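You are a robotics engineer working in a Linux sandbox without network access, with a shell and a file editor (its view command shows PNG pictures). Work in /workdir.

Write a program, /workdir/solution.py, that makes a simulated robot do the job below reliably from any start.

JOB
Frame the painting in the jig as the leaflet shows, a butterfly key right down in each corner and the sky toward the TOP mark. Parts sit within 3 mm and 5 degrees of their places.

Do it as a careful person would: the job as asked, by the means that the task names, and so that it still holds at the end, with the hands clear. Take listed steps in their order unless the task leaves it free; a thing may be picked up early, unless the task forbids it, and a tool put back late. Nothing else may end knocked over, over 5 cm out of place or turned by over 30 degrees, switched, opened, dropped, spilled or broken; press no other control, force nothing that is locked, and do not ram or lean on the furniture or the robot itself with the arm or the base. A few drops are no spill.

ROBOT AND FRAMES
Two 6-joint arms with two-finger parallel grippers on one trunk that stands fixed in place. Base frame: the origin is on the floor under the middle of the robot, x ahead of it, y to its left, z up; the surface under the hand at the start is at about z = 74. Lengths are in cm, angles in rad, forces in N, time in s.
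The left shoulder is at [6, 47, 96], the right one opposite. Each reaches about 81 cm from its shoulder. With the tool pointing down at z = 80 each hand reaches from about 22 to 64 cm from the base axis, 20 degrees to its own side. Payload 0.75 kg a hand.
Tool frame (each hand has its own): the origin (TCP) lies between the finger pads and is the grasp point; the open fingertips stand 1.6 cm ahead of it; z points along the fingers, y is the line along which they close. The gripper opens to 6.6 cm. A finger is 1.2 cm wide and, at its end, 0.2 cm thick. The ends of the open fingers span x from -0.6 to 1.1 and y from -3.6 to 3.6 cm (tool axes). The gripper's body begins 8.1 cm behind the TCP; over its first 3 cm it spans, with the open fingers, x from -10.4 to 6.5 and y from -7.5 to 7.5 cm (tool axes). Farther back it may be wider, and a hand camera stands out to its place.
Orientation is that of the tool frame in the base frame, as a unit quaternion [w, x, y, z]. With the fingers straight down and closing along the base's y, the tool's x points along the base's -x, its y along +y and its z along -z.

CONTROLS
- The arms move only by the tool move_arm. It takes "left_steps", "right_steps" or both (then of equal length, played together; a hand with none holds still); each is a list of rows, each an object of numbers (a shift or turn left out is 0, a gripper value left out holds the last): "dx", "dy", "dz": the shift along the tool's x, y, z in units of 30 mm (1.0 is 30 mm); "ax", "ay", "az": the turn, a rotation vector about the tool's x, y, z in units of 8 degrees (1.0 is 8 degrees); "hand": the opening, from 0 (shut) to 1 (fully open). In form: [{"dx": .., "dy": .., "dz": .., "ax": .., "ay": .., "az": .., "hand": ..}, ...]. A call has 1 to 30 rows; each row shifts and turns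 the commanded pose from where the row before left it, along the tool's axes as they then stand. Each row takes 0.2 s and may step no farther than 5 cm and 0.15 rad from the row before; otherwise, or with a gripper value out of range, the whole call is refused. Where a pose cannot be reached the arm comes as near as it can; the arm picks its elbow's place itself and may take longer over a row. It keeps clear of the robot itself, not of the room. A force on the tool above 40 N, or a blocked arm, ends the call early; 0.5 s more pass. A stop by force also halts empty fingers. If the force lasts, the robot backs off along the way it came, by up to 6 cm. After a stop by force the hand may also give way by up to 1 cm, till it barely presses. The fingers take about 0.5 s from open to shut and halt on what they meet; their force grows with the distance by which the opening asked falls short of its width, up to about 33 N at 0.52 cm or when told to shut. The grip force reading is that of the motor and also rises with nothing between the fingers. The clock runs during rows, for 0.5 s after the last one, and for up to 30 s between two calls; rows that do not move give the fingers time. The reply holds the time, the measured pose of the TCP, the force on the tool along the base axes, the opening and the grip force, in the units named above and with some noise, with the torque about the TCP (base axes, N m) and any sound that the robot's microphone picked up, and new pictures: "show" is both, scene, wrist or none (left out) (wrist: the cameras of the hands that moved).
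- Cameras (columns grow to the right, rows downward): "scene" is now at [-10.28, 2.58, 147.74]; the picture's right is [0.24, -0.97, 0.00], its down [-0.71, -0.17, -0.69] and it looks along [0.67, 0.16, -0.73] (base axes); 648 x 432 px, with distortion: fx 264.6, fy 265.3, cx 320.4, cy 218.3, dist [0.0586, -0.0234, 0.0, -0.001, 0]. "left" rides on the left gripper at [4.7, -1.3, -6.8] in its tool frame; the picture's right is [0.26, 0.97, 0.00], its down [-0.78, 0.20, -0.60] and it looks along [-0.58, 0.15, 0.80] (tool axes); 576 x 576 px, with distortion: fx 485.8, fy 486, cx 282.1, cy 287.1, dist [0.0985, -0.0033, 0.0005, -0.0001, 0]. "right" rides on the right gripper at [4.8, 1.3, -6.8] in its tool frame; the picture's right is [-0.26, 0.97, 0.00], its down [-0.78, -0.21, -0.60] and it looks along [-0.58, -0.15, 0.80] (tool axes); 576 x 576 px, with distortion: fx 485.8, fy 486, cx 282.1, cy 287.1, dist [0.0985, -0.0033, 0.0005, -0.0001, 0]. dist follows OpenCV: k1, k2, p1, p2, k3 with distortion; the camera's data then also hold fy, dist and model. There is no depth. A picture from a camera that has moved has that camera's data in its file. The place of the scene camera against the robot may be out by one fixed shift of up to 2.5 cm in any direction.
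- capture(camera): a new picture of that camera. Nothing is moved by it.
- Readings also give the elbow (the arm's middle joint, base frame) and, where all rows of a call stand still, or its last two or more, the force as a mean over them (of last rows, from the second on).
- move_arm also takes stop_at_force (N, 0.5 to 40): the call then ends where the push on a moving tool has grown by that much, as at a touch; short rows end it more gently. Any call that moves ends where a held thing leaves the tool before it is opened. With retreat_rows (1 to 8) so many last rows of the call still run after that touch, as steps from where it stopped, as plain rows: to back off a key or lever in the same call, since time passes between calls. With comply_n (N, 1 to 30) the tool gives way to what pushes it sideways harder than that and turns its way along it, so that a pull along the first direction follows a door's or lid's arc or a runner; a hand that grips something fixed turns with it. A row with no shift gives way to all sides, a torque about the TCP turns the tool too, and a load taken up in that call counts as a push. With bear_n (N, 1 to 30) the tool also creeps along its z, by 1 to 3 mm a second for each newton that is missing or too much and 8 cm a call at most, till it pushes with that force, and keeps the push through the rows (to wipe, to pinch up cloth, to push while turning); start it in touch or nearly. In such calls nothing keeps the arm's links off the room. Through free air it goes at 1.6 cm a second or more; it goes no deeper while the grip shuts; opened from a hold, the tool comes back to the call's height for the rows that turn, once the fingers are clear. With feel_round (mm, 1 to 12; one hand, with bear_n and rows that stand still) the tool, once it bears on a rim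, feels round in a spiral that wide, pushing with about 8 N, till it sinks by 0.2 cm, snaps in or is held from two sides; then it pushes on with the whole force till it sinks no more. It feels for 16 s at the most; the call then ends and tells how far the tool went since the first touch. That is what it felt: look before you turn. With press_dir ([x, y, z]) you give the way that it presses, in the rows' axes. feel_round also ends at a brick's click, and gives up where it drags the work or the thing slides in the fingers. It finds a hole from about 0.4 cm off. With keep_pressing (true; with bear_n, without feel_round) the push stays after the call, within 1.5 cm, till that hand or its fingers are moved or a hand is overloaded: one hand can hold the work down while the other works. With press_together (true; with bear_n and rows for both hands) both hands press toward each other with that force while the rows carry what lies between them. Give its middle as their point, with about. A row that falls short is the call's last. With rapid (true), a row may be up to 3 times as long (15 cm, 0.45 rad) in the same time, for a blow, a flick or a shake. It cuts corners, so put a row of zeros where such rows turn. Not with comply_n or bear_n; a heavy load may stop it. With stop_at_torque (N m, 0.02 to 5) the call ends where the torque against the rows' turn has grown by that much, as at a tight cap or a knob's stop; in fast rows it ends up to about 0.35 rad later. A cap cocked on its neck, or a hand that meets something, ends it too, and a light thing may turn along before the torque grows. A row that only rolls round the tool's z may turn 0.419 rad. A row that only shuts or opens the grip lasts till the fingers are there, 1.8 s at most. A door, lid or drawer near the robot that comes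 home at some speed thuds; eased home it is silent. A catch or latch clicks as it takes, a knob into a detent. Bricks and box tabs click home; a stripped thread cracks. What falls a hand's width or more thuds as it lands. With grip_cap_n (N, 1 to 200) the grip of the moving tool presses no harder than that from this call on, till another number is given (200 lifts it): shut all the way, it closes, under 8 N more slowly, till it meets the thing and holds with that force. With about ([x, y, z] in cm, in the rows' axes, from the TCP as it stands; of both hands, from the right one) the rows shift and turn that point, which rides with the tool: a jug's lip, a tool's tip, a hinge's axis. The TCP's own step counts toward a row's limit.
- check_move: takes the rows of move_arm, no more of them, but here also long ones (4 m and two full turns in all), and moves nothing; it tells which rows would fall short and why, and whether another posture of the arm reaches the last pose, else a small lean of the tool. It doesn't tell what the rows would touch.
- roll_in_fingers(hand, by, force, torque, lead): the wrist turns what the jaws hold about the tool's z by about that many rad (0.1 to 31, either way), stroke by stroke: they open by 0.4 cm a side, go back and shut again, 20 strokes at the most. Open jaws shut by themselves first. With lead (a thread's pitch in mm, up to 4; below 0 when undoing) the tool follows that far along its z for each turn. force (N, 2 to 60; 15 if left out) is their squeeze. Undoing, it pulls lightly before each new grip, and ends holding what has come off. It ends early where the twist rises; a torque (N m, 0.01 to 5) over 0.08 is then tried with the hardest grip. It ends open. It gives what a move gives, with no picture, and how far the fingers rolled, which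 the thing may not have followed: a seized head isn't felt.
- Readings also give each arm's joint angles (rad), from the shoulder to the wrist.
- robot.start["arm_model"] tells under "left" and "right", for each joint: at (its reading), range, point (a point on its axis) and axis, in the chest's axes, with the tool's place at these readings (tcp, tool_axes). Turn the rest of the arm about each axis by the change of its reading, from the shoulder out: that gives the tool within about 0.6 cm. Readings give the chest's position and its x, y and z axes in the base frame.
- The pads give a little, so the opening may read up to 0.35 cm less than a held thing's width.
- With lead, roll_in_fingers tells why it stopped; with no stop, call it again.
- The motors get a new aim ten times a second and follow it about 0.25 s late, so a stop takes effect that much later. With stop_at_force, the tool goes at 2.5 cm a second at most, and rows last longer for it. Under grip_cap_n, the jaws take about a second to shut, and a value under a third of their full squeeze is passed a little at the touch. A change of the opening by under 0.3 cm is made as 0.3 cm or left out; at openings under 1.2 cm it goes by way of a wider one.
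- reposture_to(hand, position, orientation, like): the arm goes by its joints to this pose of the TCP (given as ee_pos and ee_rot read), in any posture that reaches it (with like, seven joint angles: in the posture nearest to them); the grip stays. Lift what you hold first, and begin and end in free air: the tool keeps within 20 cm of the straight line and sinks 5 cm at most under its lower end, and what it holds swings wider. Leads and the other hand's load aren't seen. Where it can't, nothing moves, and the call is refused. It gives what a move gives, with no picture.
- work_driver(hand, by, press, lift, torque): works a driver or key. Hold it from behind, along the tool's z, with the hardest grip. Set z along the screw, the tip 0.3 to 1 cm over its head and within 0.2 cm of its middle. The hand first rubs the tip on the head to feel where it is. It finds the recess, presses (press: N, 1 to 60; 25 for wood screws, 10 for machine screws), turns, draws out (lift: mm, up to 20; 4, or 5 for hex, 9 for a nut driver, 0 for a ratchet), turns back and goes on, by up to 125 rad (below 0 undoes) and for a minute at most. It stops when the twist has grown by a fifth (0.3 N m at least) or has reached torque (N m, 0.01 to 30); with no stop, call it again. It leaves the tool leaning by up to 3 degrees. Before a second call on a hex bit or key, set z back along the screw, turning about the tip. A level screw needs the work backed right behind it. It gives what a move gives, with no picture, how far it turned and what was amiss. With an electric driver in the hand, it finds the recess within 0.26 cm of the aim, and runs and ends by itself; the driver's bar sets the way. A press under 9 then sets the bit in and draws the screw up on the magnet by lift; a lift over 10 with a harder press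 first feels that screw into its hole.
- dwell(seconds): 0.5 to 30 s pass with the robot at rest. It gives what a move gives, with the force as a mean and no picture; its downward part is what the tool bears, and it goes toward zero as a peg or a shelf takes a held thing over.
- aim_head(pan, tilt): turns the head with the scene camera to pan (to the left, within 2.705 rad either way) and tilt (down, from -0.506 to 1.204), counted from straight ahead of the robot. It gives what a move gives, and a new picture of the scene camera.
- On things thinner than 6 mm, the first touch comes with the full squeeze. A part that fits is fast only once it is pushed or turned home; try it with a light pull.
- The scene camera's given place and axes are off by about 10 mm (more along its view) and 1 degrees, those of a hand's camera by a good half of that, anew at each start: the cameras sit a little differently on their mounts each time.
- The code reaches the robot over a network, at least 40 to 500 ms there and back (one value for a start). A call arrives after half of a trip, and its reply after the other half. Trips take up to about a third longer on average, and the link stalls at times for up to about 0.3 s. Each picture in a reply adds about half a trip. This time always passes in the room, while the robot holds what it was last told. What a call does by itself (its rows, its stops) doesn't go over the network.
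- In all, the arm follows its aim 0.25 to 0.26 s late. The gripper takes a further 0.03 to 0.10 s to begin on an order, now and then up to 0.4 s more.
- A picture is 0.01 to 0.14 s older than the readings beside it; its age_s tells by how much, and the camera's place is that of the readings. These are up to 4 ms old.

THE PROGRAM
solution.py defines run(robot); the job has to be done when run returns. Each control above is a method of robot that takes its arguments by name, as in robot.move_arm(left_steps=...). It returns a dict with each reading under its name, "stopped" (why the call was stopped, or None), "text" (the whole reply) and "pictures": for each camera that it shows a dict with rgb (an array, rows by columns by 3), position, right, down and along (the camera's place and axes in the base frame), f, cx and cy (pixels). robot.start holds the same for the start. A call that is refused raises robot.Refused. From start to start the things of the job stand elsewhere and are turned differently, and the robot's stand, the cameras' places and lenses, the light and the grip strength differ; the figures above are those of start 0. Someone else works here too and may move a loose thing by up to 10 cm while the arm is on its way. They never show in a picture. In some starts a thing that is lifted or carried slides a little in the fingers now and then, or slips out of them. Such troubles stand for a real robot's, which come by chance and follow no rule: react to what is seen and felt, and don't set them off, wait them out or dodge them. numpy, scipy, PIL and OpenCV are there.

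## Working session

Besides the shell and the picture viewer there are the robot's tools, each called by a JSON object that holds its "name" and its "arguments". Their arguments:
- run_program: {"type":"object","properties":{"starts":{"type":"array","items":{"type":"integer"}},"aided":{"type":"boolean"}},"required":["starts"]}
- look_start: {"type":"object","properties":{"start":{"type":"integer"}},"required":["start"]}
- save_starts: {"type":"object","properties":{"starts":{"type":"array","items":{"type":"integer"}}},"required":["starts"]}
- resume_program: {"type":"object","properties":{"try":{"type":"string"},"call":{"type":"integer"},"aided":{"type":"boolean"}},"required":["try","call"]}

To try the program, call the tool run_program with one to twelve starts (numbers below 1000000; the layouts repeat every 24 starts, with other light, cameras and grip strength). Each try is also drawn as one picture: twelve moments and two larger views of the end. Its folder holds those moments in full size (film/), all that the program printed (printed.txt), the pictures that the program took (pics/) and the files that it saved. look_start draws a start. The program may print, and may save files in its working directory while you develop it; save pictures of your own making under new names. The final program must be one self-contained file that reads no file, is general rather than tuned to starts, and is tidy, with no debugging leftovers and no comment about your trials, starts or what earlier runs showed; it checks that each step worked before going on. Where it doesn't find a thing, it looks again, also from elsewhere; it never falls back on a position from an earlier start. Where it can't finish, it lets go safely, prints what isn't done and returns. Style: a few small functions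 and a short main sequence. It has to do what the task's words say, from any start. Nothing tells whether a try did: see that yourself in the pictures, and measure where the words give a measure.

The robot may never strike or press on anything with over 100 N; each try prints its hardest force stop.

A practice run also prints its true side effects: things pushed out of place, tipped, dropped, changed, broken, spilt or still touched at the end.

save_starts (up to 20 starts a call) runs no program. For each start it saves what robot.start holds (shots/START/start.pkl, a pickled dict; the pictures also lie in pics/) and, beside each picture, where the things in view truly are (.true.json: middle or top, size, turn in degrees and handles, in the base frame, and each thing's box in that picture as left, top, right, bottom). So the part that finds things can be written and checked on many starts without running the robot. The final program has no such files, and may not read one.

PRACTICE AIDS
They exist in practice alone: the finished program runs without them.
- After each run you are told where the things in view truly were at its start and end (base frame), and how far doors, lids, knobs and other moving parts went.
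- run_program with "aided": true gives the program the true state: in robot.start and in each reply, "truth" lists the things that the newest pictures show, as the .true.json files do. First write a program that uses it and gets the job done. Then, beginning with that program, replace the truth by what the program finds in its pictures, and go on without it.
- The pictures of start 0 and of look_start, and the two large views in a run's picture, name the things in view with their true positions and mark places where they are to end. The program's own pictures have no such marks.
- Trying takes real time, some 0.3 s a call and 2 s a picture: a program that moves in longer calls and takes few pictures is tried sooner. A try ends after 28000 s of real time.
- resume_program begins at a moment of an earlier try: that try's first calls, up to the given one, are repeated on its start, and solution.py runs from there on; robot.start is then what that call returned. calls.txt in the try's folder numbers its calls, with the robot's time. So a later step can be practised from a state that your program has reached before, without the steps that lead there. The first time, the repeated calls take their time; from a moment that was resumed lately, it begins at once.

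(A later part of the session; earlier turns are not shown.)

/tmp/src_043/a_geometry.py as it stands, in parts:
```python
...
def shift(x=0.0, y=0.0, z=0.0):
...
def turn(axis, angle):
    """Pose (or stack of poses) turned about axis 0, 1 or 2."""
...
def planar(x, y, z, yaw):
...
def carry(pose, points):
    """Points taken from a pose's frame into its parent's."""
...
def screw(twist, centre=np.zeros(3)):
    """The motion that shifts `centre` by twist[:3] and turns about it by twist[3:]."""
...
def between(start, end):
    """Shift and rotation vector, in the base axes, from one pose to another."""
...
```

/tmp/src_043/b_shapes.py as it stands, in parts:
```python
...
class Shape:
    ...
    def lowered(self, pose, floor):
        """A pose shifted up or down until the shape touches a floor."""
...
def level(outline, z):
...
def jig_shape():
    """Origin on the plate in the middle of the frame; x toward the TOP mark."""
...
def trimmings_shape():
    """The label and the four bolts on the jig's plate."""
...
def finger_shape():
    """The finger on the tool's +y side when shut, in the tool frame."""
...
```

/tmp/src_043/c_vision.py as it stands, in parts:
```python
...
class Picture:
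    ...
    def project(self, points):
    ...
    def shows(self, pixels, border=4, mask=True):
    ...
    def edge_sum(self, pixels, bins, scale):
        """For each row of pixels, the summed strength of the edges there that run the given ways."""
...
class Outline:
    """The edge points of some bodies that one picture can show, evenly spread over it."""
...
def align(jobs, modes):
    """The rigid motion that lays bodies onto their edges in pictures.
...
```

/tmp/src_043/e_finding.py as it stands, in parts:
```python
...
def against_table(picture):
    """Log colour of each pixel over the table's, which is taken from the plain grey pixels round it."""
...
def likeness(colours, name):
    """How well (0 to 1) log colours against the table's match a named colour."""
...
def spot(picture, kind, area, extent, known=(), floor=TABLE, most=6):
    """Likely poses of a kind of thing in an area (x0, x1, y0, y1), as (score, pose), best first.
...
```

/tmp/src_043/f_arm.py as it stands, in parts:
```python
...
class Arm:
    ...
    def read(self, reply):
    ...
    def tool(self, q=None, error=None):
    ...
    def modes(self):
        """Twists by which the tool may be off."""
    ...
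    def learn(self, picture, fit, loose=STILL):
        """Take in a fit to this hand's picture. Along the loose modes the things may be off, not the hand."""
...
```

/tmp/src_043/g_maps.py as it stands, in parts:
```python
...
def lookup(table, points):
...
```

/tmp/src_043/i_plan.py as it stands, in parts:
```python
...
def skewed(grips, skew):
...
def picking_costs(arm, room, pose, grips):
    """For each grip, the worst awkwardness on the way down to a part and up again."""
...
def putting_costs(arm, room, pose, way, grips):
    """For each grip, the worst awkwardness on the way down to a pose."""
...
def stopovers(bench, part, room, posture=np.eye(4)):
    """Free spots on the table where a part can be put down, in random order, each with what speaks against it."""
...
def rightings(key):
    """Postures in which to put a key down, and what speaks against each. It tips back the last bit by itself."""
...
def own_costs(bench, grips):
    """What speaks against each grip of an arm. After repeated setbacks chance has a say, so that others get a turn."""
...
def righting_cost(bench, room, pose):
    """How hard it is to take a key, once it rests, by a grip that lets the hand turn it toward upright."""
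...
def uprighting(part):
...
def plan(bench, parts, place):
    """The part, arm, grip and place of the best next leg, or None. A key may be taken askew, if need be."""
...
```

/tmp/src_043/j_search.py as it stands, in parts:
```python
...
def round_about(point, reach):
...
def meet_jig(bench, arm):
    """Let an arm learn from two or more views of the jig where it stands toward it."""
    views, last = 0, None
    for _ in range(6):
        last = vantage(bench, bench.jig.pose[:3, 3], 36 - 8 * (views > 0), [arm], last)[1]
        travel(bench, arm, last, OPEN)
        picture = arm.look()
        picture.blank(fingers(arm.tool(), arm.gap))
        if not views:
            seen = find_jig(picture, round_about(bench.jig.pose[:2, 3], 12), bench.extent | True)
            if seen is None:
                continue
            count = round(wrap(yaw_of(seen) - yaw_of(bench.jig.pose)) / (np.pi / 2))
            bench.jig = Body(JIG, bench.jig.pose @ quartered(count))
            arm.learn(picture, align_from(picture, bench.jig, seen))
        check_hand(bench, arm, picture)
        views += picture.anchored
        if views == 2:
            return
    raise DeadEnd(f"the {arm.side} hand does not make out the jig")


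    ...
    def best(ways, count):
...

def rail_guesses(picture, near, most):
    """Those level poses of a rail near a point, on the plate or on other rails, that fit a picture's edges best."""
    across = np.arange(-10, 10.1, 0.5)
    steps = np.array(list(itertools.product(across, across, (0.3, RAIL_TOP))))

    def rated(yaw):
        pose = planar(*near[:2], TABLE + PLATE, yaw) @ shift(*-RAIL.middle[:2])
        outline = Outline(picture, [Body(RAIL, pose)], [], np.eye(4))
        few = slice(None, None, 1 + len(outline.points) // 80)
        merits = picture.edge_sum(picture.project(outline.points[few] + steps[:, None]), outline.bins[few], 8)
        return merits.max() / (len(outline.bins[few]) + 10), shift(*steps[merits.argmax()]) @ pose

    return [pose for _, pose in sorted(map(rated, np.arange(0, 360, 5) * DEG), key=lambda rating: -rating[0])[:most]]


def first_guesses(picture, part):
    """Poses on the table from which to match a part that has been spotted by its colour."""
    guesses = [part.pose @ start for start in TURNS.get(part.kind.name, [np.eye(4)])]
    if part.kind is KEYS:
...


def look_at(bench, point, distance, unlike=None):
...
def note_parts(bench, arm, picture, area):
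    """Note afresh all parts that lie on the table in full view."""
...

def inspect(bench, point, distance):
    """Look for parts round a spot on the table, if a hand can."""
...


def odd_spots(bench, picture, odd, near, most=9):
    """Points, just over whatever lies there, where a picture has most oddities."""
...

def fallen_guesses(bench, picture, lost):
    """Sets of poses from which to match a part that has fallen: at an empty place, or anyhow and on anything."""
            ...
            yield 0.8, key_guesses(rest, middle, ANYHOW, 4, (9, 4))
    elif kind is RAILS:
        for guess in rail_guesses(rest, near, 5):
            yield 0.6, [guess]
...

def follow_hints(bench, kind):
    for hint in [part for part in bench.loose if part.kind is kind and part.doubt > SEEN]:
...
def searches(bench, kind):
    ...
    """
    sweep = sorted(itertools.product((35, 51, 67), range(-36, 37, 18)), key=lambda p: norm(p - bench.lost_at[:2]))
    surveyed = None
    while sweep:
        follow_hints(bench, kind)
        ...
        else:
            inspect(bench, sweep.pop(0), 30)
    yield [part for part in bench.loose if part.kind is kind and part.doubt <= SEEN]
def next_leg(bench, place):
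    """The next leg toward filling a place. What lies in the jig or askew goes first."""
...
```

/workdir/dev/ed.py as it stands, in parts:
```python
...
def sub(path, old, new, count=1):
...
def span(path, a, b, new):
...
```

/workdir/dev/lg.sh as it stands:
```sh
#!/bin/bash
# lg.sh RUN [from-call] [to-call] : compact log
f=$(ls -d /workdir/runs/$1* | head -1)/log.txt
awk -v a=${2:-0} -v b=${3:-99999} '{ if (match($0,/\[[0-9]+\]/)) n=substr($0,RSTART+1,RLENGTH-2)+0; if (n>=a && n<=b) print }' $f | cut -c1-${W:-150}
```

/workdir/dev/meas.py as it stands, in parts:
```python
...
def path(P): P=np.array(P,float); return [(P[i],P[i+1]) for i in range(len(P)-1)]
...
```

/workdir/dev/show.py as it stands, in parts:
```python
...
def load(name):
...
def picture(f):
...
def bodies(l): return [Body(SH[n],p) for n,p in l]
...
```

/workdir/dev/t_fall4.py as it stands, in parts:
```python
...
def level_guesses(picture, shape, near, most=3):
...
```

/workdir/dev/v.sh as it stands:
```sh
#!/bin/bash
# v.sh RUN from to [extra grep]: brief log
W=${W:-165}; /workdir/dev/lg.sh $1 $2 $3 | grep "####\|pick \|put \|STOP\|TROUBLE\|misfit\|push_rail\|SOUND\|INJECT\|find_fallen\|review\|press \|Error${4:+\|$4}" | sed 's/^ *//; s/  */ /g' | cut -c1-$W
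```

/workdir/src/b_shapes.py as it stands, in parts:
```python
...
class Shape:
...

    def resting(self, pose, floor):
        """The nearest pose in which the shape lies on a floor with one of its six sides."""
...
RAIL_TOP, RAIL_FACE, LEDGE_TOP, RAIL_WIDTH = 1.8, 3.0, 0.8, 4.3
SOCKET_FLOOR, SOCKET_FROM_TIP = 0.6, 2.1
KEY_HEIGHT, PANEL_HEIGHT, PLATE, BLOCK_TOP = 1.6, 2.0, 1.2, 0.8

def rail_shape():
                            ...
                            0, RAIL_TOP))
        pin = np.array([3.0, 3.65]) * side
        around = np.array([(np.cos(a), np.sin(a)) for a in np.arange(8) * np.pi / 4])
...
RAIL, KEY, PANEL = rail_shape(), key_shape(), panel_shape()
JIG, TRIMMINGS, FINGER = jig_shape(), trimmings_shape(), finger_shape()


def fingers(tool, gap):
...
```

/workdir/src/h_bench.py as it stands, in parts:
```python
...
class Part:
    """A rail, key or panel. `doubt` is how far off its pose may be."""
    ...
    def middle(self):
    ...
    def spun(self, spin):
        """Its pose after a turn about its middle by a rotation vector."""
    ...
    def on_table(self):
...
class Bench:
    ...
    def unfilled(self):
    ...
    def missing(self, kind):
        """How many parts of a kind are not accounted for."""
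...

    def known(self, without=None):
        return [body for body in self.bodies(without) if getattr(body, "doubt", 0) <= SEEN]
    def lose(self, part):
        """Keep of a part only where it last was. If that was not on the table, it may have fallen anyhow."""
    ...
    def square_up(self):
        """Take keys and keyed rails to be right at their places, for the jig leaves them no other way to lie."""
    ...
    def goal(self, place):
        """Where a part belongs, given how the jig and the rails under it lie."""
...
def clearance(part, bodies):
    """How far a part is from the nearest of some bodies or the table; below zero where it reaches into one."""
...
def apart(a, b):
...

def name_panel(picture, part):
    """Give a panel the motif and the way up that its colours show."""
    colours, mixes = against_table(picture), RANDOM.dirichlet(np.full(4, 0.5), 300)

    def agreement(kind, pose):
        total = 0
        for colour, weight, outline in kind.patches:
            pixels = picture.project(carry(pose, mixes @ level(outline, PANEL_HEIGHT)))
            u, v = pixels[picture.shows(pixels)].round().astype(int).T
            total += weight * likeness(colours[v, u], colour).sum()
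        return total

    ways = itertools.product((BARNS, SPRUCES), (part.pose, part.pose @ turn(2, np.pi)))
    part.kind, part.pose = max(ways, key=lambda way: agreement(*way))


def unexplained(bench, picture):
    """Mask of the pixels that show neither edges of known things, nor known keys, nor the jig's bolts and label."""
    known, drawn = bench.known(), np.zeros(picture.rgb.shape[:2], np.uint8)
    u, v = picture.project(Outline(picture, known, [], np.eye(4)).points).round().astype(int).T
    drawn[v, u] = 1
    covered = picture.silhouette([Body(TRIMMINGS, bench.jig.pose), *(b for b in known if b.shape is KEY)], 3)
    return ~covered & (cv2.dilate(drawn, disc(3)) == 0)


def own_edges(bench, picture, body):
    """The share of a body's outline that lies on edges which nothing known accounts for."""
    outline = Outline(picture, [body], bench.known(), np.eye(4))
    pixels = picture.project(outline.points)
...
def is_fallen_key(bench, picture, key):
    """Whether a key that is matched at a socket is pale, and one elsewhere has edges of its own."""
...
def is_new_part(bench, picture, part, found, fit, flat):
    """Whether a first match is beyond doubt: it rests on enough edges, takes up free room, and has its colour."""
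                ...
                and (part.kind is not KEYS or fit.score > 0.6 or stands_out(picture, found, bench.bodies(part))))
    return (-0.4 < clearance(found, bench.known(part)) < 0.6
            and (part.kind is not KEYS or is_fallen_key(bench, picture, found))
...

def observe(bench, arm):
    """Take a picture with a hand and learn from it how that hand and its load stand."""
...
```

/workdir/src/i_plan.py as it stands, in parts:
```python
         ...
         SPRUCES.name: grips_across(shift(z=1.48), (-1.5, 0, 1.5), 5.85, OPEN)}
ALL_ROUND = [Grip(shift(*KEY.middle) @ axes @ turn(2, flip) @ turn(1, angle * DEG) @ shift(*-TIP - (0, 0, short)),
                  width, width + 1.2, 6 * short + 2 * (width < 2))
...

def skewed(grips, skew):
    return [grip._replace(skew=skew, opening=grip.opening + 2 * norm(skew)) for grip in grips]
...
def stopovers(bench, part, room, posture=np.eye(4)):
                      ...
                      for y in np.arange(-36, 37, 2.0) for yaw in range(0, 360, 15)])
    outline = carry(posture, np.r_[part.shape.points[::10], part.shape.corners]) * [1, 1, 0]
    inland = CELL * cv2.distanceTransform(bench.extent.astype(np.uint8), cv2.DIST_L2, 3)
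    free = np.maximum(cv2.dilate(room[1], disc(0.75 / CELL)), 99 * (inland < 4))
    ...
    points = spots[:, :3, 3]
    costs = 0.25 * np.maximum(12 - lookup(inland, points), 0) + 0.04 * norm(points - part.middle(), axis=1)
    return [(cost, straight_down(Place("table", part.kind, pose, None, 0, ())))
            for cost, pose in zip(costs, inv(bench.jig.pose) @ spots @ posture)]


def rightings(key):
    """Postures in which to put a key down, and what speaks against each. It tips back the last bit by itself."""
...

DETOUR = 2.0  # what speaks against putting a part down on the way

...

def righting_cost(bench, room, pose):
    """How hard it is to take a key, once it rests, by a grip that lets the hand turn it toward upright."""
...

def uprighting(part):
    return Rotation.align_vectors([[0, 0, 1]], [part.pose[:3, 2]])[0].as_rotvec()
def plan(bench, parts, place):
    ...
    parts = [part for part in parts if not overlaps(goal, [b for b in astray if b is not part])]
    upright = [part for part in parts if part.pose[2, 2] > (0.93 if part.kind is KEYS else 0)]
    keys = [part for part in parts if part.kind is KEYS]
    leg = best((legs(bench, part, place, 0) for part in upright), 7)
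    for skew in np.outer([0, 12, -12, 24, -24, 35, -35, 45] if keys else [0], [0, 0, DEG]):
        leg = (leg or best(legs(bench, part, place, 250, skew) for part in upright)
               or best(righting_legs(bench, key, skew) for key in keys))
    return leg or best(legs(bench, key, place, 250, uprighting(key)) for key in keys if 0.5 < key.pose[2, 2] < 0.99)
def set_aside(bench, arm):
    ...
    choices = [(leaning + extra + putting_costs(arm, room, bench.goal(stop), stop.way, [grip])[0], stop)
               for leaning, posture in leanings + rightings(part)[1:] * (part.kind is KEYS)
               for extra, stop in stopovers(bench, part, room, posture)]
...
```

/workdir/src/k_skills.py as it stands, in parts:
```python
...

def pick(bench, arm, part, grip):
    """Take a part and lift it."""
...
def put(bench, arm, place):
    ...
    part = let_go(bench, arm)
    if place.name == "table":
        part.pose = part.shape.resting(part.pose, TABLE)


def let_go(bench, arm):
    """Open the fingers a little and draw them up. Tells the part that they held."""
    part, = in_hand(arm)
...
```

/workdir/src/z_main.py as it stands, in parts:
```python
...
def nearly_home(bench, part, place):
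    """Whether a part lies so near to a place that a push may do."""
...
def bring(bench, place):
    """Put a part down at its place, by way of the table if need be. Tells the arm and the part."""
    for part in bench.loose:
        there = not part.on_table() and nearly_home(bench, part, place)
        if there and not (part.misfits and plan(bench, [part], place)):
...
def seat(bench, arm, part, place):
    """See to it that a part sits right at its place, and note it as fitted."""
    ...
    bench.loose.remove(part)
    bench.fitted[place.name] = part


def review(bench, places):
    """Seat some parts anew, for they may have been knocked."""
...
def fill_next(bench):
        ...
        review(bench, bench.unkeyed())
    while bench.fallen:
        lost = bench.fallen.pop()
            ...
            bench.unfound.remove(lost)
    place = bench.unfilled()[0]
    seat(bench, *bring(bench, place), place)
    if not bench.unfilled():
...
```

```bash
cd /workdir && python3 dev/show.py 035_start134 202 208 o=0 cols=2 s=0.9; dev/v.sh 035_start134 190 215 "align\|spot\|check_part\|is_new" | head -40; ls runs/035_start134
```

```text
[191] =align R pic191 s0.77 n281 d[-0.02 0.05 -0.36] r[0.3 2.4 0. ]
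[191] =align JR pic191 s0.00 n0 d[0. 0. 0.] r[0. 0. 0.]
[192] STOP stopped in row 5 (left hand): the force on the tool passed its limit at 49 N (the readings are from after the stop); the commanded pose
[193] TROUBLE the left arm was stopped: stopped in row 5 (left hand): the force on the tool passed its limit at 49 N (the readings are from after 
[193] #### fill bottom rail t=407 real=529
[193] put table (53.00 32.00 74.00 y180.0 t0.0)
[194] =align R pic194 s0.78 n282 d[-0.01 0.05 -0.36] r[0.3 2.4 0. ]
[194] =align JR pic194 s0.00 n0 d[0. 0. 0.] r[0. 0. 0.]
[194] TROUBLE the left hand cannot reach there
[194] #### fill bottom rail t=407 real=533
[194] put table (57.00 28.00 74.00 y-90.0 t0.0)
[195] =align R pic195 s0.78 n280 d[-0.01 0.05 -0.36] r[0.3 2.4 0.1]
[195] =align JR pic195 s0.00 n0 d[0. 0. 0.] r[0. 0. 0.]
[196] STOP stopped in row 30 (left hand): the held thing left the tool; the commanded pose is now the measured one ['stops so far: 3, the hardest 
[197] TROUBLE the rail slipped out
[197] #### fill bottom rail t=417 real=540
[199] find_fallen rail [59.45 27.97 79.63]
[202] =align JR pic202 s0.67 n254 d[ 0.05 0.14 -0.09] r[ 0.1 -0. 0.1]
[202] =align J pic202 s0.60 n197 d[ 0.02 0.08 -0.08] r[ 0.1 -0. 0. ]
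[202] =align R pic202 s0.87 n57 d[ 0.03 -0. -0. ] r[-0. -0. 0.]
[202] =align R pic202 s0.86 n56 d[ 0.02 -0. 0. ] r[ 0. 0. -0.]
[202] =spot barn panel 0.17@53,22,-90 0.12@52,30,90 0.07@49,12,-165 0.04@57,12,15
[202] =spot spruce panel 0.09@49,12,-165 0.07@69,35,-15 0.06@76,30,150 0.06@57,12,15
[202] =spot rail 0.79@55,26,90 0.55@50,34,-90 0.44@48,22,-40 0.42@57,21,140
[202] =align R pic202 s0.34 n348 d[0.01 0.23 0.01] r[-0. 0. 2.3]
[202] =align R pic202 s0.31 n308 d[-0.45 0.64 -0.08] r[-0.1 0.1 2.3]
[202] =check_part False (54.55 25.87 74.00 y90.0 t0.0)
[202] =align R pic202 s0.17 n370 d[0.03 0.85 0.01] r[ 0. 0. -2.9]
[202] =align R pic202 s0.08 n348 d[ 0.56 -0.75 -0. ] r[-0. -0. -2.7]
[202] =check_part False (48.25 22.37 74.00 y-40.0 t0.0)
[202] =spot key 0.49@55,44,0 0.46@54,19,0 0.44@65,37,0 0.34@77,28,0
[202] =align K pic202 s0.21 n90 d[-0.16 -0.87 0. ] r[-0. 0. -4.2]
[202] =align K pic202 s0.28 n81 d[ 0.98 -0.27 -0. ] r[-0. -0. 16.9]
[202] =align K pic202 s0.29 n80 d[ 0.97 -0.26 -0. ] r[ -0. -0. -12.4]
[202] =align K pic202 s0.21 n84 d[ 1.33 -0.34 -0. ] r[-0. -0. 10.5]
[202] =align K pic202 s0.21 n82 d[ 0.66 -1.1 0. ] r[-0. -0. -1.1]
[202] =align K pic202 s0.18 n91 d[-0.1 -0.73 -0. ] r[-0. 0. 20.5]
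[202] =align K pic202 s0.23 n78 d[ 0.01 -1. 0. ] r[-0. 0. 1.6]
[202] =align K pic202 s0.20 n72 d[ 0.03 -0.05 0. ] r[-0. 0. 2.]
[202] =align K pic202 s0.20 n72 d[-0.01 0.22 -0. ] r[ -0. 0. -11.5]
calls.txt
film
film.png
fits.pkz
log.txt
pics
printed.txt
solution.py
state_116.pkz
state_199.pkz
state_217.pkz
state_220.pkz
state_234.pkz
state_248.pkz
state_261.pkz
state_27.pkz
state_278.pkz
state_281.pkz
state_65.pkz
```

View /workdir/dev/m.png

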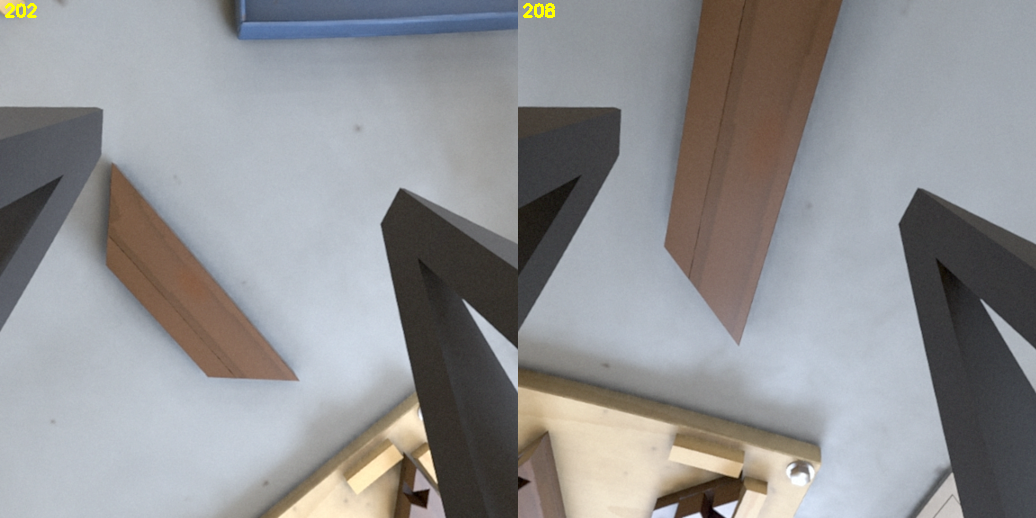

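```bash
cd /workdir/dev && cat > t_up.py <<'EOF'
from show import *
import re
OV=shift(z=RAIL_TOP)@turn(1,np.pi)
def agree(picture,pose):
    colours, mixes = against_table(picture), RANDOM.dirichlet(np.full(4, 0.5), 300); out=[]
    for kind,p in itertools.product((BARNS,SPRUCES),(pose,pose@turn(2,np.pi))):
        total=n=0
        for colour, weight, outline in kind.patches:
            pixels = picture.project(carry(p, mixes @ level(outline, PANEL_HEIGHT)))
            u, v = pixels[picture.shows(pixels)].round().astype(int).T
            total += weight * likeness(colours[v, u], colour).sum(); n+=weight*len(u)
        out.append(total/max(n,30))
    return np.sort(out)[::-1][:2]
rows=[]
for run in sorted(glob.glob('/workdir/runs/04[13]_start*'))+['/workdir/runs/035_start134']:
    name=os.path.basename(run); F,files=load(name); log=open(run+'/log.txt').read()
    calls=sorted({int(c) for c in re.findall(r'\[(\d+)\] =is_new_part True',log)}); out=[]; outp=[]
    if '134' in name: calls=[202,208]
    for c in calls:
        if c not in files: continue
        for letter in 'RP':
            fits=[f for f in F if f[0]==c and ''.join(n for n,_ in f[3])==letter and len(f[5])>6 and f[6][1]>(.52 if '134' not in name else .3)]
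            if not fits or (letter=='R' and len(out)>=4): continue
            f=max(fits,key=lambda f:f[6][1]); pic=picture(files[c]); pic.pose=f[1]; pic.clear=np.unpackbits(f[7]).reshape(pic.rgb.shape[:2])>0
            pose=f[6][0]@f[3][0][1]
            if letter=='P': outp.append('%d:%s'%(c,agree(pic,pose)))
            elif f[3][0][1][2,3]<74.1:
                g=align([(pic,[Body(RAIL,f[3][0][1]@OV)],bodies(f[4]))],f[5]); out.append('%.2f/%.2f'%(f[6][1],g.score))
    print(name[4:],' '.join(out),'|',' '.join(outp),flush=True)
EOF
time python3 t_up.py
```

```text
start155 0.61/0.43 0.78/0.75 0.84/0.74 0.80/0.70 | 449:[0.82 0.4 ]
start156 0.75/0.65 0.78/0.69 0.56/0.42 | 396:[0.69 0.43]
start157 0.70/0.66 0.82/0.57 0.75/0.60 0.86/0.62 | 361:[0.78 0.39] 367:[0.85 0.47] 381:[0.81 0.44]
start159 0.81/0.59 0.75/0.78 0.77/0.64 | 403:[0.78 0.43] 438:[0.74 0.37]
start160 0.79/0.67 0.83/0.80 0.66/0.54 0.78/0.76 | 403:[0.76 0.39] 431:[0.79 0.39]
start161 0.79/0.60 0.73/0.64 0.82/0.75 | 420:[0.79 0.44] 465:[0.75 0.35]
start163 0.82/0.75 0.84/0.73 0.85/0.58 0.87/0.72 | 412:[0.8  0.45] 438:[0.77 0.38]
start164 0.66/0.47 0.83/0.80 0.76/0.63 0.85/0.77 | 311:[0.7  0.35] 731:[0.64 0.42]
start165 0.70/0.52 0.71/0.67 0.76/0.67 0.86/0.69 | 169:[0.73 0.34] 185:[0.6  0.32] 205:[0.82 0.46] 221:[0.75 0.36]
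start166 0.68/0.47 0.80/0.71 0.66/0.61 0.77/0.69 | 172:[0.53 0.3 ] 394:[0.77 0.43] 445:[0.72 0.42]
start168 0.71/0.59 0.57/0.24 0.81/0.52 0.79/0.59 | 605:[0.81 0.48]
start169 0.79/0.68 0.74/0.57 0.63/0.71 | 447:[0.81 0.46] 484:[0.73 0.35]
start170 0.65/0.58 0.76/0.65 0.73/0.63 0.78/0.73 | 337:[0.69 0.33] 346:[0.83 0.46]
start171 0.67/0.60 0.89/0.83 0.83/0.61 0.83/0.71 | 475:[0.79 0.45] 502:[0.76 0.36]
start172 0.70/0.65 0.85/0.72 0.76/0.67 0.65/0.48 | 253:[0.71 0.34] 470:[0.86 0.49]
start173 0.72/0.58 0.76/0.73 0.85/0.70 0.72/0.61 | 431:[0.8  0.46] 458:[0.75 0.37]
start174 0.72/0.69 0.80/0.51 0.89/0.53 0.69/0.75 | 474:[0.84 0.45] 542:[0.71 0.34]
start175 0.62/0.46 0.74/0.65 0.61/0.43 0.78/0.71 | 408:[0.79 0.43]
start176 0.65/0.65 0.75/0.67 0.66/0.63 0.79/0.75 | 270:[0.74 0.36] 272:[0.77 0.47] 280:[0.77 0.37] 310:[0.74 0.35] 350:[0.76 0.36]
start177 0.73/0.65 0.65/0.57 0.83/0.61 0.65/0.53 | 32:[0.74 0.36] 482:[0.81 0.46]
start178 0.82/0.58 0.85/0.58 0.84/0.72 | 468:[0.67 0.34] 1058:[0.73 0.39] 1178:[0.74 0.34] 1477:[0.79 0.4 ] 1481:[0.75 0.38]
start179 0.64/0.64 0.80/0.77 0.66/0.61 0.63/0.47 | 474:[0.73 0.42] 491:[0.13 0.13] 920:[0.73 0.35] 926:[0.23 0.21] 932:[0.22 0.21]
start134  | 
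real	0m30.422s
user	0m53.242s
sys	0m0.940s
```

```bash
cd /workdir/dev && cat > t_pin.py <<'EOF'
from show import *
import re
def pins(picture, pose):
    spots=[[(side*3+dx,3.65,z) for dx,z in ((0,1.3),(-0.9,.8),(0.9,.8))] for side in (1,-1)]
    pixels=picture.project(carry(pose,spots)); u,v=np.moveaxis(np.clip(pixels,0,575).round().astype(int),-1,0)
    light=picture.smooth.mean(-1)[v,u]
    return (light[:,0]/light[:,1:].max(1)*picture.shows(pixels).all(1)).max()
allr=[]
for run in sorted(glob.glob('/workdir/runs/04[13]_start*'))+['/workdir/runs/035_start134']:
    name=os.path.basename(run); F,files=load(name); log=open(run+'/log.txt').read()
    calls=sorted({int(c) for c in re.findall(r'\[(\d+)\] =check_part True',log)}); out=[]
    if '134' in name: calls=[202,204,206,208]
    for c in calls:
        if c not in files: continue
        fits=[f for f in F if f[0]==c and ''.join(n for n,_ in f[3])=='R' and len(f[5])>6 and f[6][1]>(.52 if '134' not in name else .3) and (f[3][0][1][2,3]<74.1 or len(f[5])>11)]
        if not fits: continue
        f=max(fits,key=lambda f:f[6][1]); pic=picture(files[c]); pic.pose=f[1]; pic.clear=np.unpackbits(f[7]).reshape(pic.rgb.shape[:2])>0
        r=pins(pic,f[6][0]@f[3][0][1]); allr.append(r)
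        out.append('%.1f'%r+('(%d)'%c if r<1.5 else ''))
    print(name[4:],' '.join(out),flush=True)
EOF
time python3 t_pin.py
```

```text
start155 3.6 4.1 3.3 2.6 3.7 3.9 3.0 3.7 3.8 3.9 3.5 3.6 4.2 4.6
start156 3.1 2.3 4.0 3.0 3.7 2.5 2.5 3.4 3.8 3.8 2.8 2.9 2.9
start157 3.3 2.9 2.7 3.1 4.5 5.6 2.8 3.3 3.9 3.9 3.5 3.1 3.2 3.2
start159 3.8 3.6 2.3 4.2 5.6 3.1 3.3 2.5 2.2 3.4 3.3 4.0 3.9
start160 3.7 3.6 2.6 3.2 4.1 3.6 3.9 4.0 4.0 4.0 2.3 2.4 2.5 2.8 5.0 5.0
start161 3.4 2.9 2.8 3.2 3.3 3.2 3.4 3.7 3.9 4.0 3.7 4.0 3.5
start163 3.4 1.7 2.7 3.0 3.9 3.3 2.9 2.6 3.2 3.2 3.0 3.4 3.9 3.8
start164 3.1 3.1 2.4 3.0 4.3 4.6 3.6 3.3 3.7 3.5 2.5 2.5 3.0 3.1 4.3 4.1 3.1 3.1 3.2
start165 3.7 2.6 2.3 3.0 5.1 3.9 3.5 3.2 2.1 2.0 3.6 3.3 4.5 4.5 3.0 2.5 2.2 4.2 4.2 2.4 2.3 3.2 3.3 3.6 3.7 2.4 2.3 3.6 3.3 3.6 3.8 3.6 3.6 3.1 3.1 3.2 3.3 3.4 3.5 3.3 3.3
start166 3.7 2.1 2.4 3.0 6.9 4.4 3.2 3.7 3.1 2.8 3.6 3.5 2.5 2.6 2.5 3.9 4.0
start168 3.3 2.4 2.5 3.7 4.3 2.9 3.3 3.4 2.3 2.2 3.7 3.7 2.3 3.9 3.7 3.5 3.3 2.9 3.1 4.1 3.9
start169 4.4 2.7 3.5 4.1 3.0 3.7 3.9 3.4 3.0 2.0 1.6 1.6 4.1 4.4
start170 3.2 3.4 3.7 3.2 4.7 6.4 3.7 3.7 3.5 3.8 3.5 3.5 3.7 3.6
start171 2.6 3.9 3.5 1.9 2.5 4.0 3.9 4.0 3.9 2.1 2.1 2.3 3.4 3.0 3.0 5.1 4.7
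start172 3.3 3.5 2.9 3.0 4.2 4.1 4.2 3.7 4.1 4.0 3.3 4.1 1.9 3.1 3.0 3.7 3.6 1.3(250) 1.2(393) 1.3(461)
start173 3.2 3.1 2.3 3.4 3.8 2.8 3.0 2.8 3.7 3.3 3.5 3.1 2.9 4.4 4.5
start174 3.2 3.3 3.6 3.4 4.6 4.0 3.6 3.4 2.6 2.8 2.2 2.2 3.1 3.0 2.8 2.9 2.8 4.5 4.7
start175 3.3 3.3 3.6 3.1 4.0 3.5 3.6 2.8 3.1 3.2 3.4 3.1 4.4 4.1
start176 3.1 3.2 2.3 3.4 4.5 4.0 2.6 4.5 3.2 3.6 3.5 3.4 3.3 2.8 2.1 2.8 2.4 2.5 2.4
start177 2.9 2.7 3.2 2.1 4.0 4.3 3.3 1.9 3.7 3.7 2.9 3.0 2.1 2.1 4.3 3.5 4.1 3.8
start178 2.9 2.4 2.2 3.6 3.4 3.1 3.2 3.9 5.0 2.5 2.6 2.5 3.1 3.1
start179 3.6 3.4 2.5 3.8 3.7 3.2 3.3 4.0 3.9 3.7 3.3 3.4 4.3 4.1
start134 1.0(202) 1.0(204) 1.0(206) 1.0(208)
real	0m13.384s
user	0m11.972s
sys	0m0.882s
```

```bash
cd /workdir && cat > /tmp/e2.py <<'EOF'
import sys; sys.path.insert(0,'/workdir/dev')
from ed import *
# ---- shapes
span(B,'    def resting(self, pose, floor):','\n\nBody =','''    def resting(self, pose, floor, tipping=False):
        """The pose in which the shape lies on a floor: turned about its middle, or tipping over its lowest corner."""
        axis = pose[:3, np.abs(pose[2, :3] / self.size).argmax()]
        spin = Rotation.align_vectors([[0, 0, 1]], [axis * np.sign(axis[2])])[0].as_rotvec()
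        pivot = self.corners[(self.corners @ pose[2, :3]).argmin()] if tipping else self.middle
        return self.lowered(screw(np.r_[0, 0, 0, spin], carry(pose, pivot)) @ pose, floor)
''')
sub(B,'SOCKET_FLOOR, SOCKET_FROM_TIP = 0.6, 2.1\n','SOCKET_FLOOR, SOCKET_FROM_TIP, PIN = 0.6, 2.1, np.array([3.0, 3.65])\n')
sub(B,'pin = np.array([3.0, 3.65]) * side','pin = PIN * side')
sub(B,'''JIG, TRIMMINGS, FINGER = jig_shape(), trimmings_shape(), finger_shape()
''','''JIG, TRIMMINGS, FINGER = jig_shape(), trimmings_shape(), finger_shape()
OVERTURNED = {shape: shift(z=shape.size[2]) @ turn(1, np.pi) for shape in (RAIL, KEY, PANEL)}
''')
# ---- which way up
span(H,'def name_panel(picture, part):','def unexplained(','''def name_panel(picture, part):
    """Give a panel the motif and the way up that its colours show. If they show none, its back is in view."""
    colours, mixes = against_table(picture), RANDOM.dirichlet(np.full(4, 0.5), 300)

    def agreement(kind, pose):
        if carry(inv(pose), picture.pose[:3, 3])[2] < PANEL_HEIGHT:
            return 0.31 + 0.01 * (kind is part.kind)
        total = seen = 0
        for colour, weight, outline in kind.patches:
            pixels = picture.project(carry(pose, mixes @ level(outline, PANEL_HEIGHT)))
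            u, v = pixels[picture.shows(pixels)].round().astype(int).T
            total, seen = total + weight * likeness(colours[v, u], colour).sum(), seen + weight * len(u)
        return total / (seen + 10)

    poses = [part.pose @ side @ turn(2, yaw) for side in (np.eye(4), OVERTURNED[PANEL]) for yaw in (0, np.pi)]
    part.kind, part.pose = max(itertools.product((BARNS, SPRUCES), poses), key=lambda way: agreement(*way))


def shows_pins(picture, part):
    """Whether a part is a rail with a pin that shows pale against its ledge."""
    pins = np.array([np.r_[PIN * (side, 1), 1.3] for side in (1, -1)])
    pixels = picture.project(carry(part.pose, pins[:, None] + [(0, 0, 0), (-0.9, 0, -0.5), (0.9, 0, -0.5)]))
    u, v = np.moveaxis(pixels[picture.shows(pixels).all(1)].round().astype(int), -1, 0)
    light = picture.smooth.mean(-1)[v, u]
    return part.kind is RAILS and (light[:, 0] > 1.45 * light[:, 1:].max(1)).any()


''')
span(H,'''    return (-0.4 < clearance(found''','def observe(','''    gap = clearance(found, bench.known(part))
    if part.kind is KEYS:
        return -0.4 < gap < 0.6 and is_fallen_key(bench, picture, found)
    return abs(gap) < 1 and own_edges(bench, picture, found) > 0.2


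def best_match(bench, arm, picture, part, guesses, flat):
    """The best fit from some guesses, the part so found, and whether it lies flat on the table.

    Once a part of its shape has fallen, it may also be overturned, or lean on something.
    """
    def attempt(pose, flat):
        guess = Part(part.kind, pose, part.doubt)
        play = guess.play(part.doubt, 0 if flat else 0.25 * part.doubt * np.sqrt(part.shape.size[0]))
        fit = align([(picture, [guess], bench.bodies(part))], np.r_[arm.modes(), play])
        return fit, Part(part.kind, fit.motion @ pose, part.doubt), flat

    fit, found, _ = max((attempt(pose, flat) for pose in guesses), key=lambda t: t[0].score * (t[0].count >= 45))
    tumbled = bench.falls[part.shape] or found.pose[2, 2] < 0.9
    if tumbled and part.shape is not PANEL and not shows_pins(picture, found):
        other = attempt(inv(fit.motion) @ found.pose @ OVERTURNED[part.shape], flat)
        if other[0].score > fit.score + 0.02 or shows_pins(picture, other[1]):
            fit, found, _ = other
    if tumbled and flat and part.kind is not KEYS and fit.score < 0.65:
        other = attempt(found.pose, False)
        if other[0].score > fit.score + 0.1:
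            return other
    return fit, found, flat


def check_part(bench, arm, picture, part, guesses=None, flat=True):
    """Measure where a loose part lies, starting from some guesses. The table tells the hand's height too."""
    new = part.doubt > SEEN
    fit, found, flat = best_match(bench, arm, picture, part, guesses or [part.pose], flat and part.on_table())
    if fit.score < (0.52 if new else 0.47) or fit.count < 45:
        return False
    if new and not is_new_part(bench, picture, part, found, fit, flat):
        return False
    if flat:
        seen, guess = inv(picture.pose) @ found.pose, Part(part.kind, inv(fit.motion) @ found.pose, SEEN)
        arm.learn(picture, fit, guess.play(2 * part.doubt, 0.02))
        found.pose = picture.pose @ seen
    resting = part.shape.resting(found.pose, TABLE)
    lift = np.abs(carry(found.pose - resting, part.shape.corners)[:, 2]).max()
    part.pose, part.doubt = resting if flat or lift < 0.5 else found.pose, SEEN
    if new and part.shape is PANEL:
        name_panel(picture, part)
    return True


''')
sub(H,'''    def known(self, without=None):''','''    def at_large(self):
        """The parts that have fallen and have not turned up since."""
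        return [lost for lost in self.fallen + self.unfound if self.missing(lost.kind) > 0]

    def known(self, without=None):''')
# ---- grips all round
span(I,'ALL_ROUND = [Grip(','def skewed(','''

def grips_round(middle, width, cost, step, short=0.0):
    """Grips from all sides that close along the y axis of a pose, the fingertips at or short of its origin."""
    return [Grip(middle @ turn(2, flip) @ turn(1, angle * DEG) @ shift(*-TIP - (0, 0, short)),
                 width, min(width + 1.2, OPEN), cost + 6 * short) for flip in (0, np.pi) for angle in range(0, 360, step)]


FACES = turn(0, np.pi / 2)
ALL_ROUND = {KEY: [grip for axes, width in ((turn(2, np.pi / 2), 2.17), (np.eye(4), 1.1), (FACES, KEY_HEIGHT))
                   for short in (0, 0.35)
                   for grip in grips_round(shift(*KEY.middle) @ axes, width, 2 * (width < 2), 10, short)],
             RAIL: [*grips_round(shift(0, 3.55, LEDGE_TOP / 2) @ FACES, LEDGE_TOP, 0, 15),
                    *(grip for x in (-3.8, 3.8) for grip in grips_round(shift(x, 2.15, 0.9), RAIL_WIDTH, 0, 5))],
             PANEL: [*(grip for y in (-2, 2) for grip in grips_round(shift(0, y, 1) @ FACES, PANEL_HEIGHT, 0, 15)),
                     *(grip for x in (-3.8, 3.8) for grip in grips_round(shift(x, 0, 1), 5.85, 0, 5))]}


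def grips_all_round(part):
    """Grips on a part in whatever posture, from any side that is up."""
    grips = ALL_ROUND[part.shape]
    uprights = part.pose[2, :3] @ np.array([grip.tool[:3, :3] for grip in grips])
    return [grip._replace(cost=grip.cost + 8 * (1 + down + abs(roll)))
            for grip, (_, roll, down) in zip(grips, uprights) if down < -0.7]


''')
sub(I,'''    outline = carry(posture, np.r_[part.shape.points[::10], part.shape.corners]) * [1, 1, 0]
''','''    outline = np.r_[part.shape.points[::10], part.shape.corners]
    outline = np.r_[carry(posture, outline), carry(part.shape.resting(posture, 0, True), outline)] * [1, 1, 0]
''')
sub(I,'''    costs = 0.25 * np.maximum(12 - lookup(inland, points), 0) + 0.04 * norm(points - part.middle(), axis=1)
''','''    costs = 0.25 * np.maximum(12 - lookup(inland, points), 0) + 0.04 * norm(points - part.middle(), axis=1)
    for lost in bench.at_large():
        costs += np.maximum(8 + lost.shape.size[0] / 2 - norm((points - lost.middle())[:, :2], axis=1), 0)
''')
span(I,'def rightings(key):','DETOUR =','''def rightings(part):
    """Postures in which to put down a part that has tumbled, and what speaks against each.

    It tips back the last bit by itself. A rail or panel that is overturned has to go end over end.
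    """
    if part.kind is not KEYS:
        leans = [(20 + angle / 9, turn(axis, sense * angle * DEG))
                 for axis, angle in ((0, 52), (1, 56), (1, 65), (1, 73)) for sense in (1, -1)]
        return [(0, np.eye(4)), *leans, (50, turn(1, np.pi))]
    up = part.pose[2, :3]
    axis, sense = (1, -np.sign(up[0])) if abs(up[0]) > abs(up[1]) + 0.3 else (0, 1 if up[1] > 0 else -1)
    return [(cost, turn(axis, sense * angle * DEG))
            for cost, angle in ((0, 0), (1, 15), (20, 90), (21, 105), (40, 180))]


''')
span(I,'def righting_cost(','def uprighting(','''def righting_cost(bench, room, kind, pose):
    """How hard it is to take a part, once it rests, by a grip that lets the hand turn it toward upright."""
    part = Part(kind, kind.shape.resting(pose, TABLE, True), SEEN)
    grips = sorted(grips_all_round(part), key=lambda grip: grip.tool[2, 2])
    grips = [grip for grip in grips if grip.tool[2, 2] < grips[0].tool[2, 2] + 0.05]
    return min(picking_costs(arm, room, part.pose, grips).min() for arm in bench.arms)


def righting_legs(bench, part, skew):
    """Legs that bring a part which has fallen to a free spot on the table, and nearer to upright."""
    room, grips = bench.room(without=part), skewed(grips_all_round(part), skew)
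    for arm in bench.arms:
        picks = own_costs(bench, grips) + picking_costs(arm, room, part.spun(skew), grips)
        usable, picks = list(itertools.compress(grips, np.isfinite(picks))), picks[np.isfinite(picks)]
        for leaning, posture in rightings(part) if usable else ():
            for extra, stop in stopovers(bench, part, room, posture)[:200]:
                costs = picks + putting_costs(arm, room, bench.goal(stop), stop.way, usable)
                if np.isfinite(costs.min()):
                    onward = righting_cost(bench, room, part.kind, bench.goal(stop))
                    yield costs.min() + leaning + extra + onward, part, arm, usable[costs.argmin()], stop


''')
sub(I,'''(0.93 if part.kind is KEYS else 0)]
    keys = [part for part in parts if part.kind is KEYS]
''','''(0.93 if part.kind is KEYS else 0.5)]
    keys = [part for part in parts if part.kind is KEYS]
    awkward = keys or [part for part in parts if part.pose[2, 2] < 0.93]
''')
sub(I,"or best(righting_legs(bench, key, skew) for key in keys))","or best(righting_legs(bench, part, skew) for part in awkward))")
sub(I,"leanings + rightings(part)[1:] * (part.kind is KEYS)","leanings + rightings(part)[1:]")
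# ---- searching
span(J,'def rail_guesses(','def first_guesses(','''def level_guesses(picture, shape, side, near, most):
    """Those poses of a shape on one of its sides, on the table or the jig near a point, that fit a picture best."""
    across = np.arange(-12, 12.1, 0.5)
    steps = np.array(list(itertools.product(across, across, (0, PLATE + 0.3, PLATE + RAIL_TOP))))

    def rated(yaw):
        pose = shape.lowered(planar(*near, yaw) @ side @ shift(*-shape.middle), TABLE)
        outline = Outline(picture, [Body(shape, pose)], [], np.eye(4))
        few = slice(None, None, 1 + len(outline.points) // 80)
        merits = picture.edge_sum(picture.project(outline.points[few] + steps[:, None]), outline.bins[few], 8)
        return merits.max() / (len(outline.bins[few]) + 10), shift(*steps[merits.argmax()]) @ pose

    yaws = np.arange(0, 180 if shape is PANEL else 360, 5) * DEG
    return [pose for _, pose in sorted(map(rated, yaws), key=lambda rating: -rating[0])[:most]]


''')
span(J,'def inspect(bench, point, distance):','def odd_spots(','''def inspect(bench, point, distance, fallen=()):
    """Look for parts round a spot on the table, if a hand can; for some kinds, however they may have fallen."""
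    try:
        arm, picture = look_at(bench, (*point[:2], TABLE), distance)
    except Trouble:
        return
    note_parts(bench, arm, picture, round_about(point, 0.7 * distance))
    for kind in fallen:
        note_fallen(bench, arm, picture, Part(kind, shift(*point[:2], TABLE), GLIMPSED))


''')
span(J,'''    elif kind is RAILS:
        for guess in rail_guesses''','def follow_hints(','''        return
    if kind.shape is PANEL:
        alike = [body for body in bench.known() if body.shape is PANEL]
        for _, pose in spot(picture, kind, round_about(near, 14), bench.extent, alike, TABLE + PLATE, 2):
            yield 1.0, [shift(z=rise) @ pose for rise in (0, 0.8, 1.8)]
    for side, most in [(np.eye(4), 5), *[(OVERTURNED[RAIL], 2)] * (kind is RAILS), (FACES, 2)]:
        for guess in level_guesses(rest, kind.shape, side, near, most):
            yield 0.6, [guess]


def note_fallen(bench, arm, picture, lost):
    """Note the parts of its kind that lie anyhow near a lost one. Tells if one lies as only a fallen one would."""
    for doubt, guesses in fallen_guesses(bench, picture, lost) if bench.missing(lost.kind) > 0 else ():
        part = Part(lost.kind, guesses[0], doubt)
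        if check_part(bench, arm, picture, part, guesses, flat=False):
            bench.loose.append(part)
            if not part.on_table() or bench.missing(lost.kind) <= 0:
                return True
    return False


def find_fallen(bench, lost):
    """Look from several sides for a part that has fallen, so that it is in nobody's way unseen. Tells if it shows."""
    before, last = bench.known(), None
    for distance in (20, 26, 22, 30) if lost.kind is KEYS else (28, 34, 28):
        arm, picture = look_at(bench, (*lost.middle()[:2], TABLE + PLATE), distance, last)
        note_parts(bench, arm, picture, round_about(lost.middle(), 0.7 * distance))
        if note_fallen(bench, arm, picture, lost) or bench.missing(lost.kind) <= 0:
            return True
        new = [part for part in bench.known() if part.shape is lost.shape and not any(part is b for b in before)]
        if any(part.pose[2, 2] < 0.9 or apart(part.pose, lost.pose) < 5 for part in new):
            return True
        last = arm.q
    return False


def seek_fallen(bench):
    """Look for each part that has fallen, and keep in mind those that do not show."""
    while bench.fallen:
        lost = bench.fallen.pop()
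        bench.unfound.append(lost)
        if bench.missing(lost.kind) <= 0 or find_fallen(bench, lost):
            bench.unfound.remove(lost)


''')
sub(J,'''    sweep = sorted(itertools.product((35, 51, 67), range(-36, 37, 18)), key=lambda p: norm(p - bench.lost_at[:2]))
    surveyed = None
''','''    sweep = [bench.jig.pose[:2, 3], *itertools.product((35, 51, 67), range(-36, 37, 18))]
    sweep, surveyed = sorted(sweep, key=lambda point: norm(point - bench.lost_at[:2])), None
''')
sub(J,"inspect(bench, sweep.pop(0), 30)","inspect(bench, sweep.pop(0), 30, [kind] * any(lost.kind is kind for lost in bench.at_large()))")
# ---- putting down to topple
sub(K,'''    if place.name == "table":
        part.pose = part.shape.resting(part.pose, TABLE)
''','''    if place.name == "table":
        resting = part.shape.resting(part.pose, TABLE, True)
        if norm(between(part.pose, resting)[3:]) > 25 * DEG:
            bench.lose(part)
        part.pose = resting
''')
span(Z,'''    for part in bench.loose:
        there =''','''        pick(bench, arm, part, grip)''','''    for _ in range(6):
        seek_fallen(bench)
        for part in bench.loose:
            there = not part.on_table() and nearly_home(bench, part, place)
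            if there and not (part.misfits and plan(bench, [part], place)):
                return bench.arms[0], part
        part, arm, grip, way = next_leg(bench, place)
''')
span(Z,'''    while bench.fallen:''','''    place = bench.unfilled()[0]
    seat(''','')
sub(Z,'''    bench.fitted[place.name] = part
''','''    bench.fitted[place.name] = part
    if place is SOCKETS[-1]:
        bench.square_up()
''')
EOF
python3 /tmp/e2.py && python3 dev/build.py && awk 'length>120{print FILENAME": "FNR}' src/*.py; sed -n '/^def fallen_guesses/,/^def note_fallen/p' src/j_search.py
```

```text
src/i_plan.py: 157
def fallen_guesses(bench, picture, lost):
    """Sets of poses from which to match a part that has fallen: at an empty place, or anyhow and on anything."""
    kind, near = lost.kind, lost.middle()
    for place in bench.unfilled():
        if place.kind is kind and set(bench.fitted) >= {rail.name for rail in place.rails}:
            if apart(bench.goal(place), lost.pose) < 6:
                yield 0.4, [bench.goal(place) @ way for way in RISEN + LEANING * (kind is KEYS)]
    mask, rest = unexplained(bench, picture), copy.copy(picture)
    rest.maps = {1: picture.edge_map(1) * mask}
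    if kind is KEYS:
        odd = rest.edge_map(1).max(0) ** 2 + 0.3 * (pale_on_rails(bench, picture) & mask)
        for middle in odd_spots(bench, picture, odd, near):
            yield 0.8, key_guesses(rest, middle, ANYHOW, 4, (9, 4))
        return
    if kind.shape is PANEL:
        alike = [body for body in bench.known() if body.shape is PANEL]
        for _, pose in spot(picture, kind, round_about(near, 14), bench.extent, alike, TABLE + PLATE, 2):
            yield 1.0, [shift(z=rise) @ pose for rise in (0, 0.8, 1.8)]
    for side, most in [(np.eye(4), 5), *[(OVERTURNED[RAIL], 2)] * (kind is RAILS), (FACES, 2)]:
        for guess in level_guesses(rest, kind.shape, side, near, most):
            yield 0.6, [guess]


def note_fallen(bench, arm, picture, lost):
```

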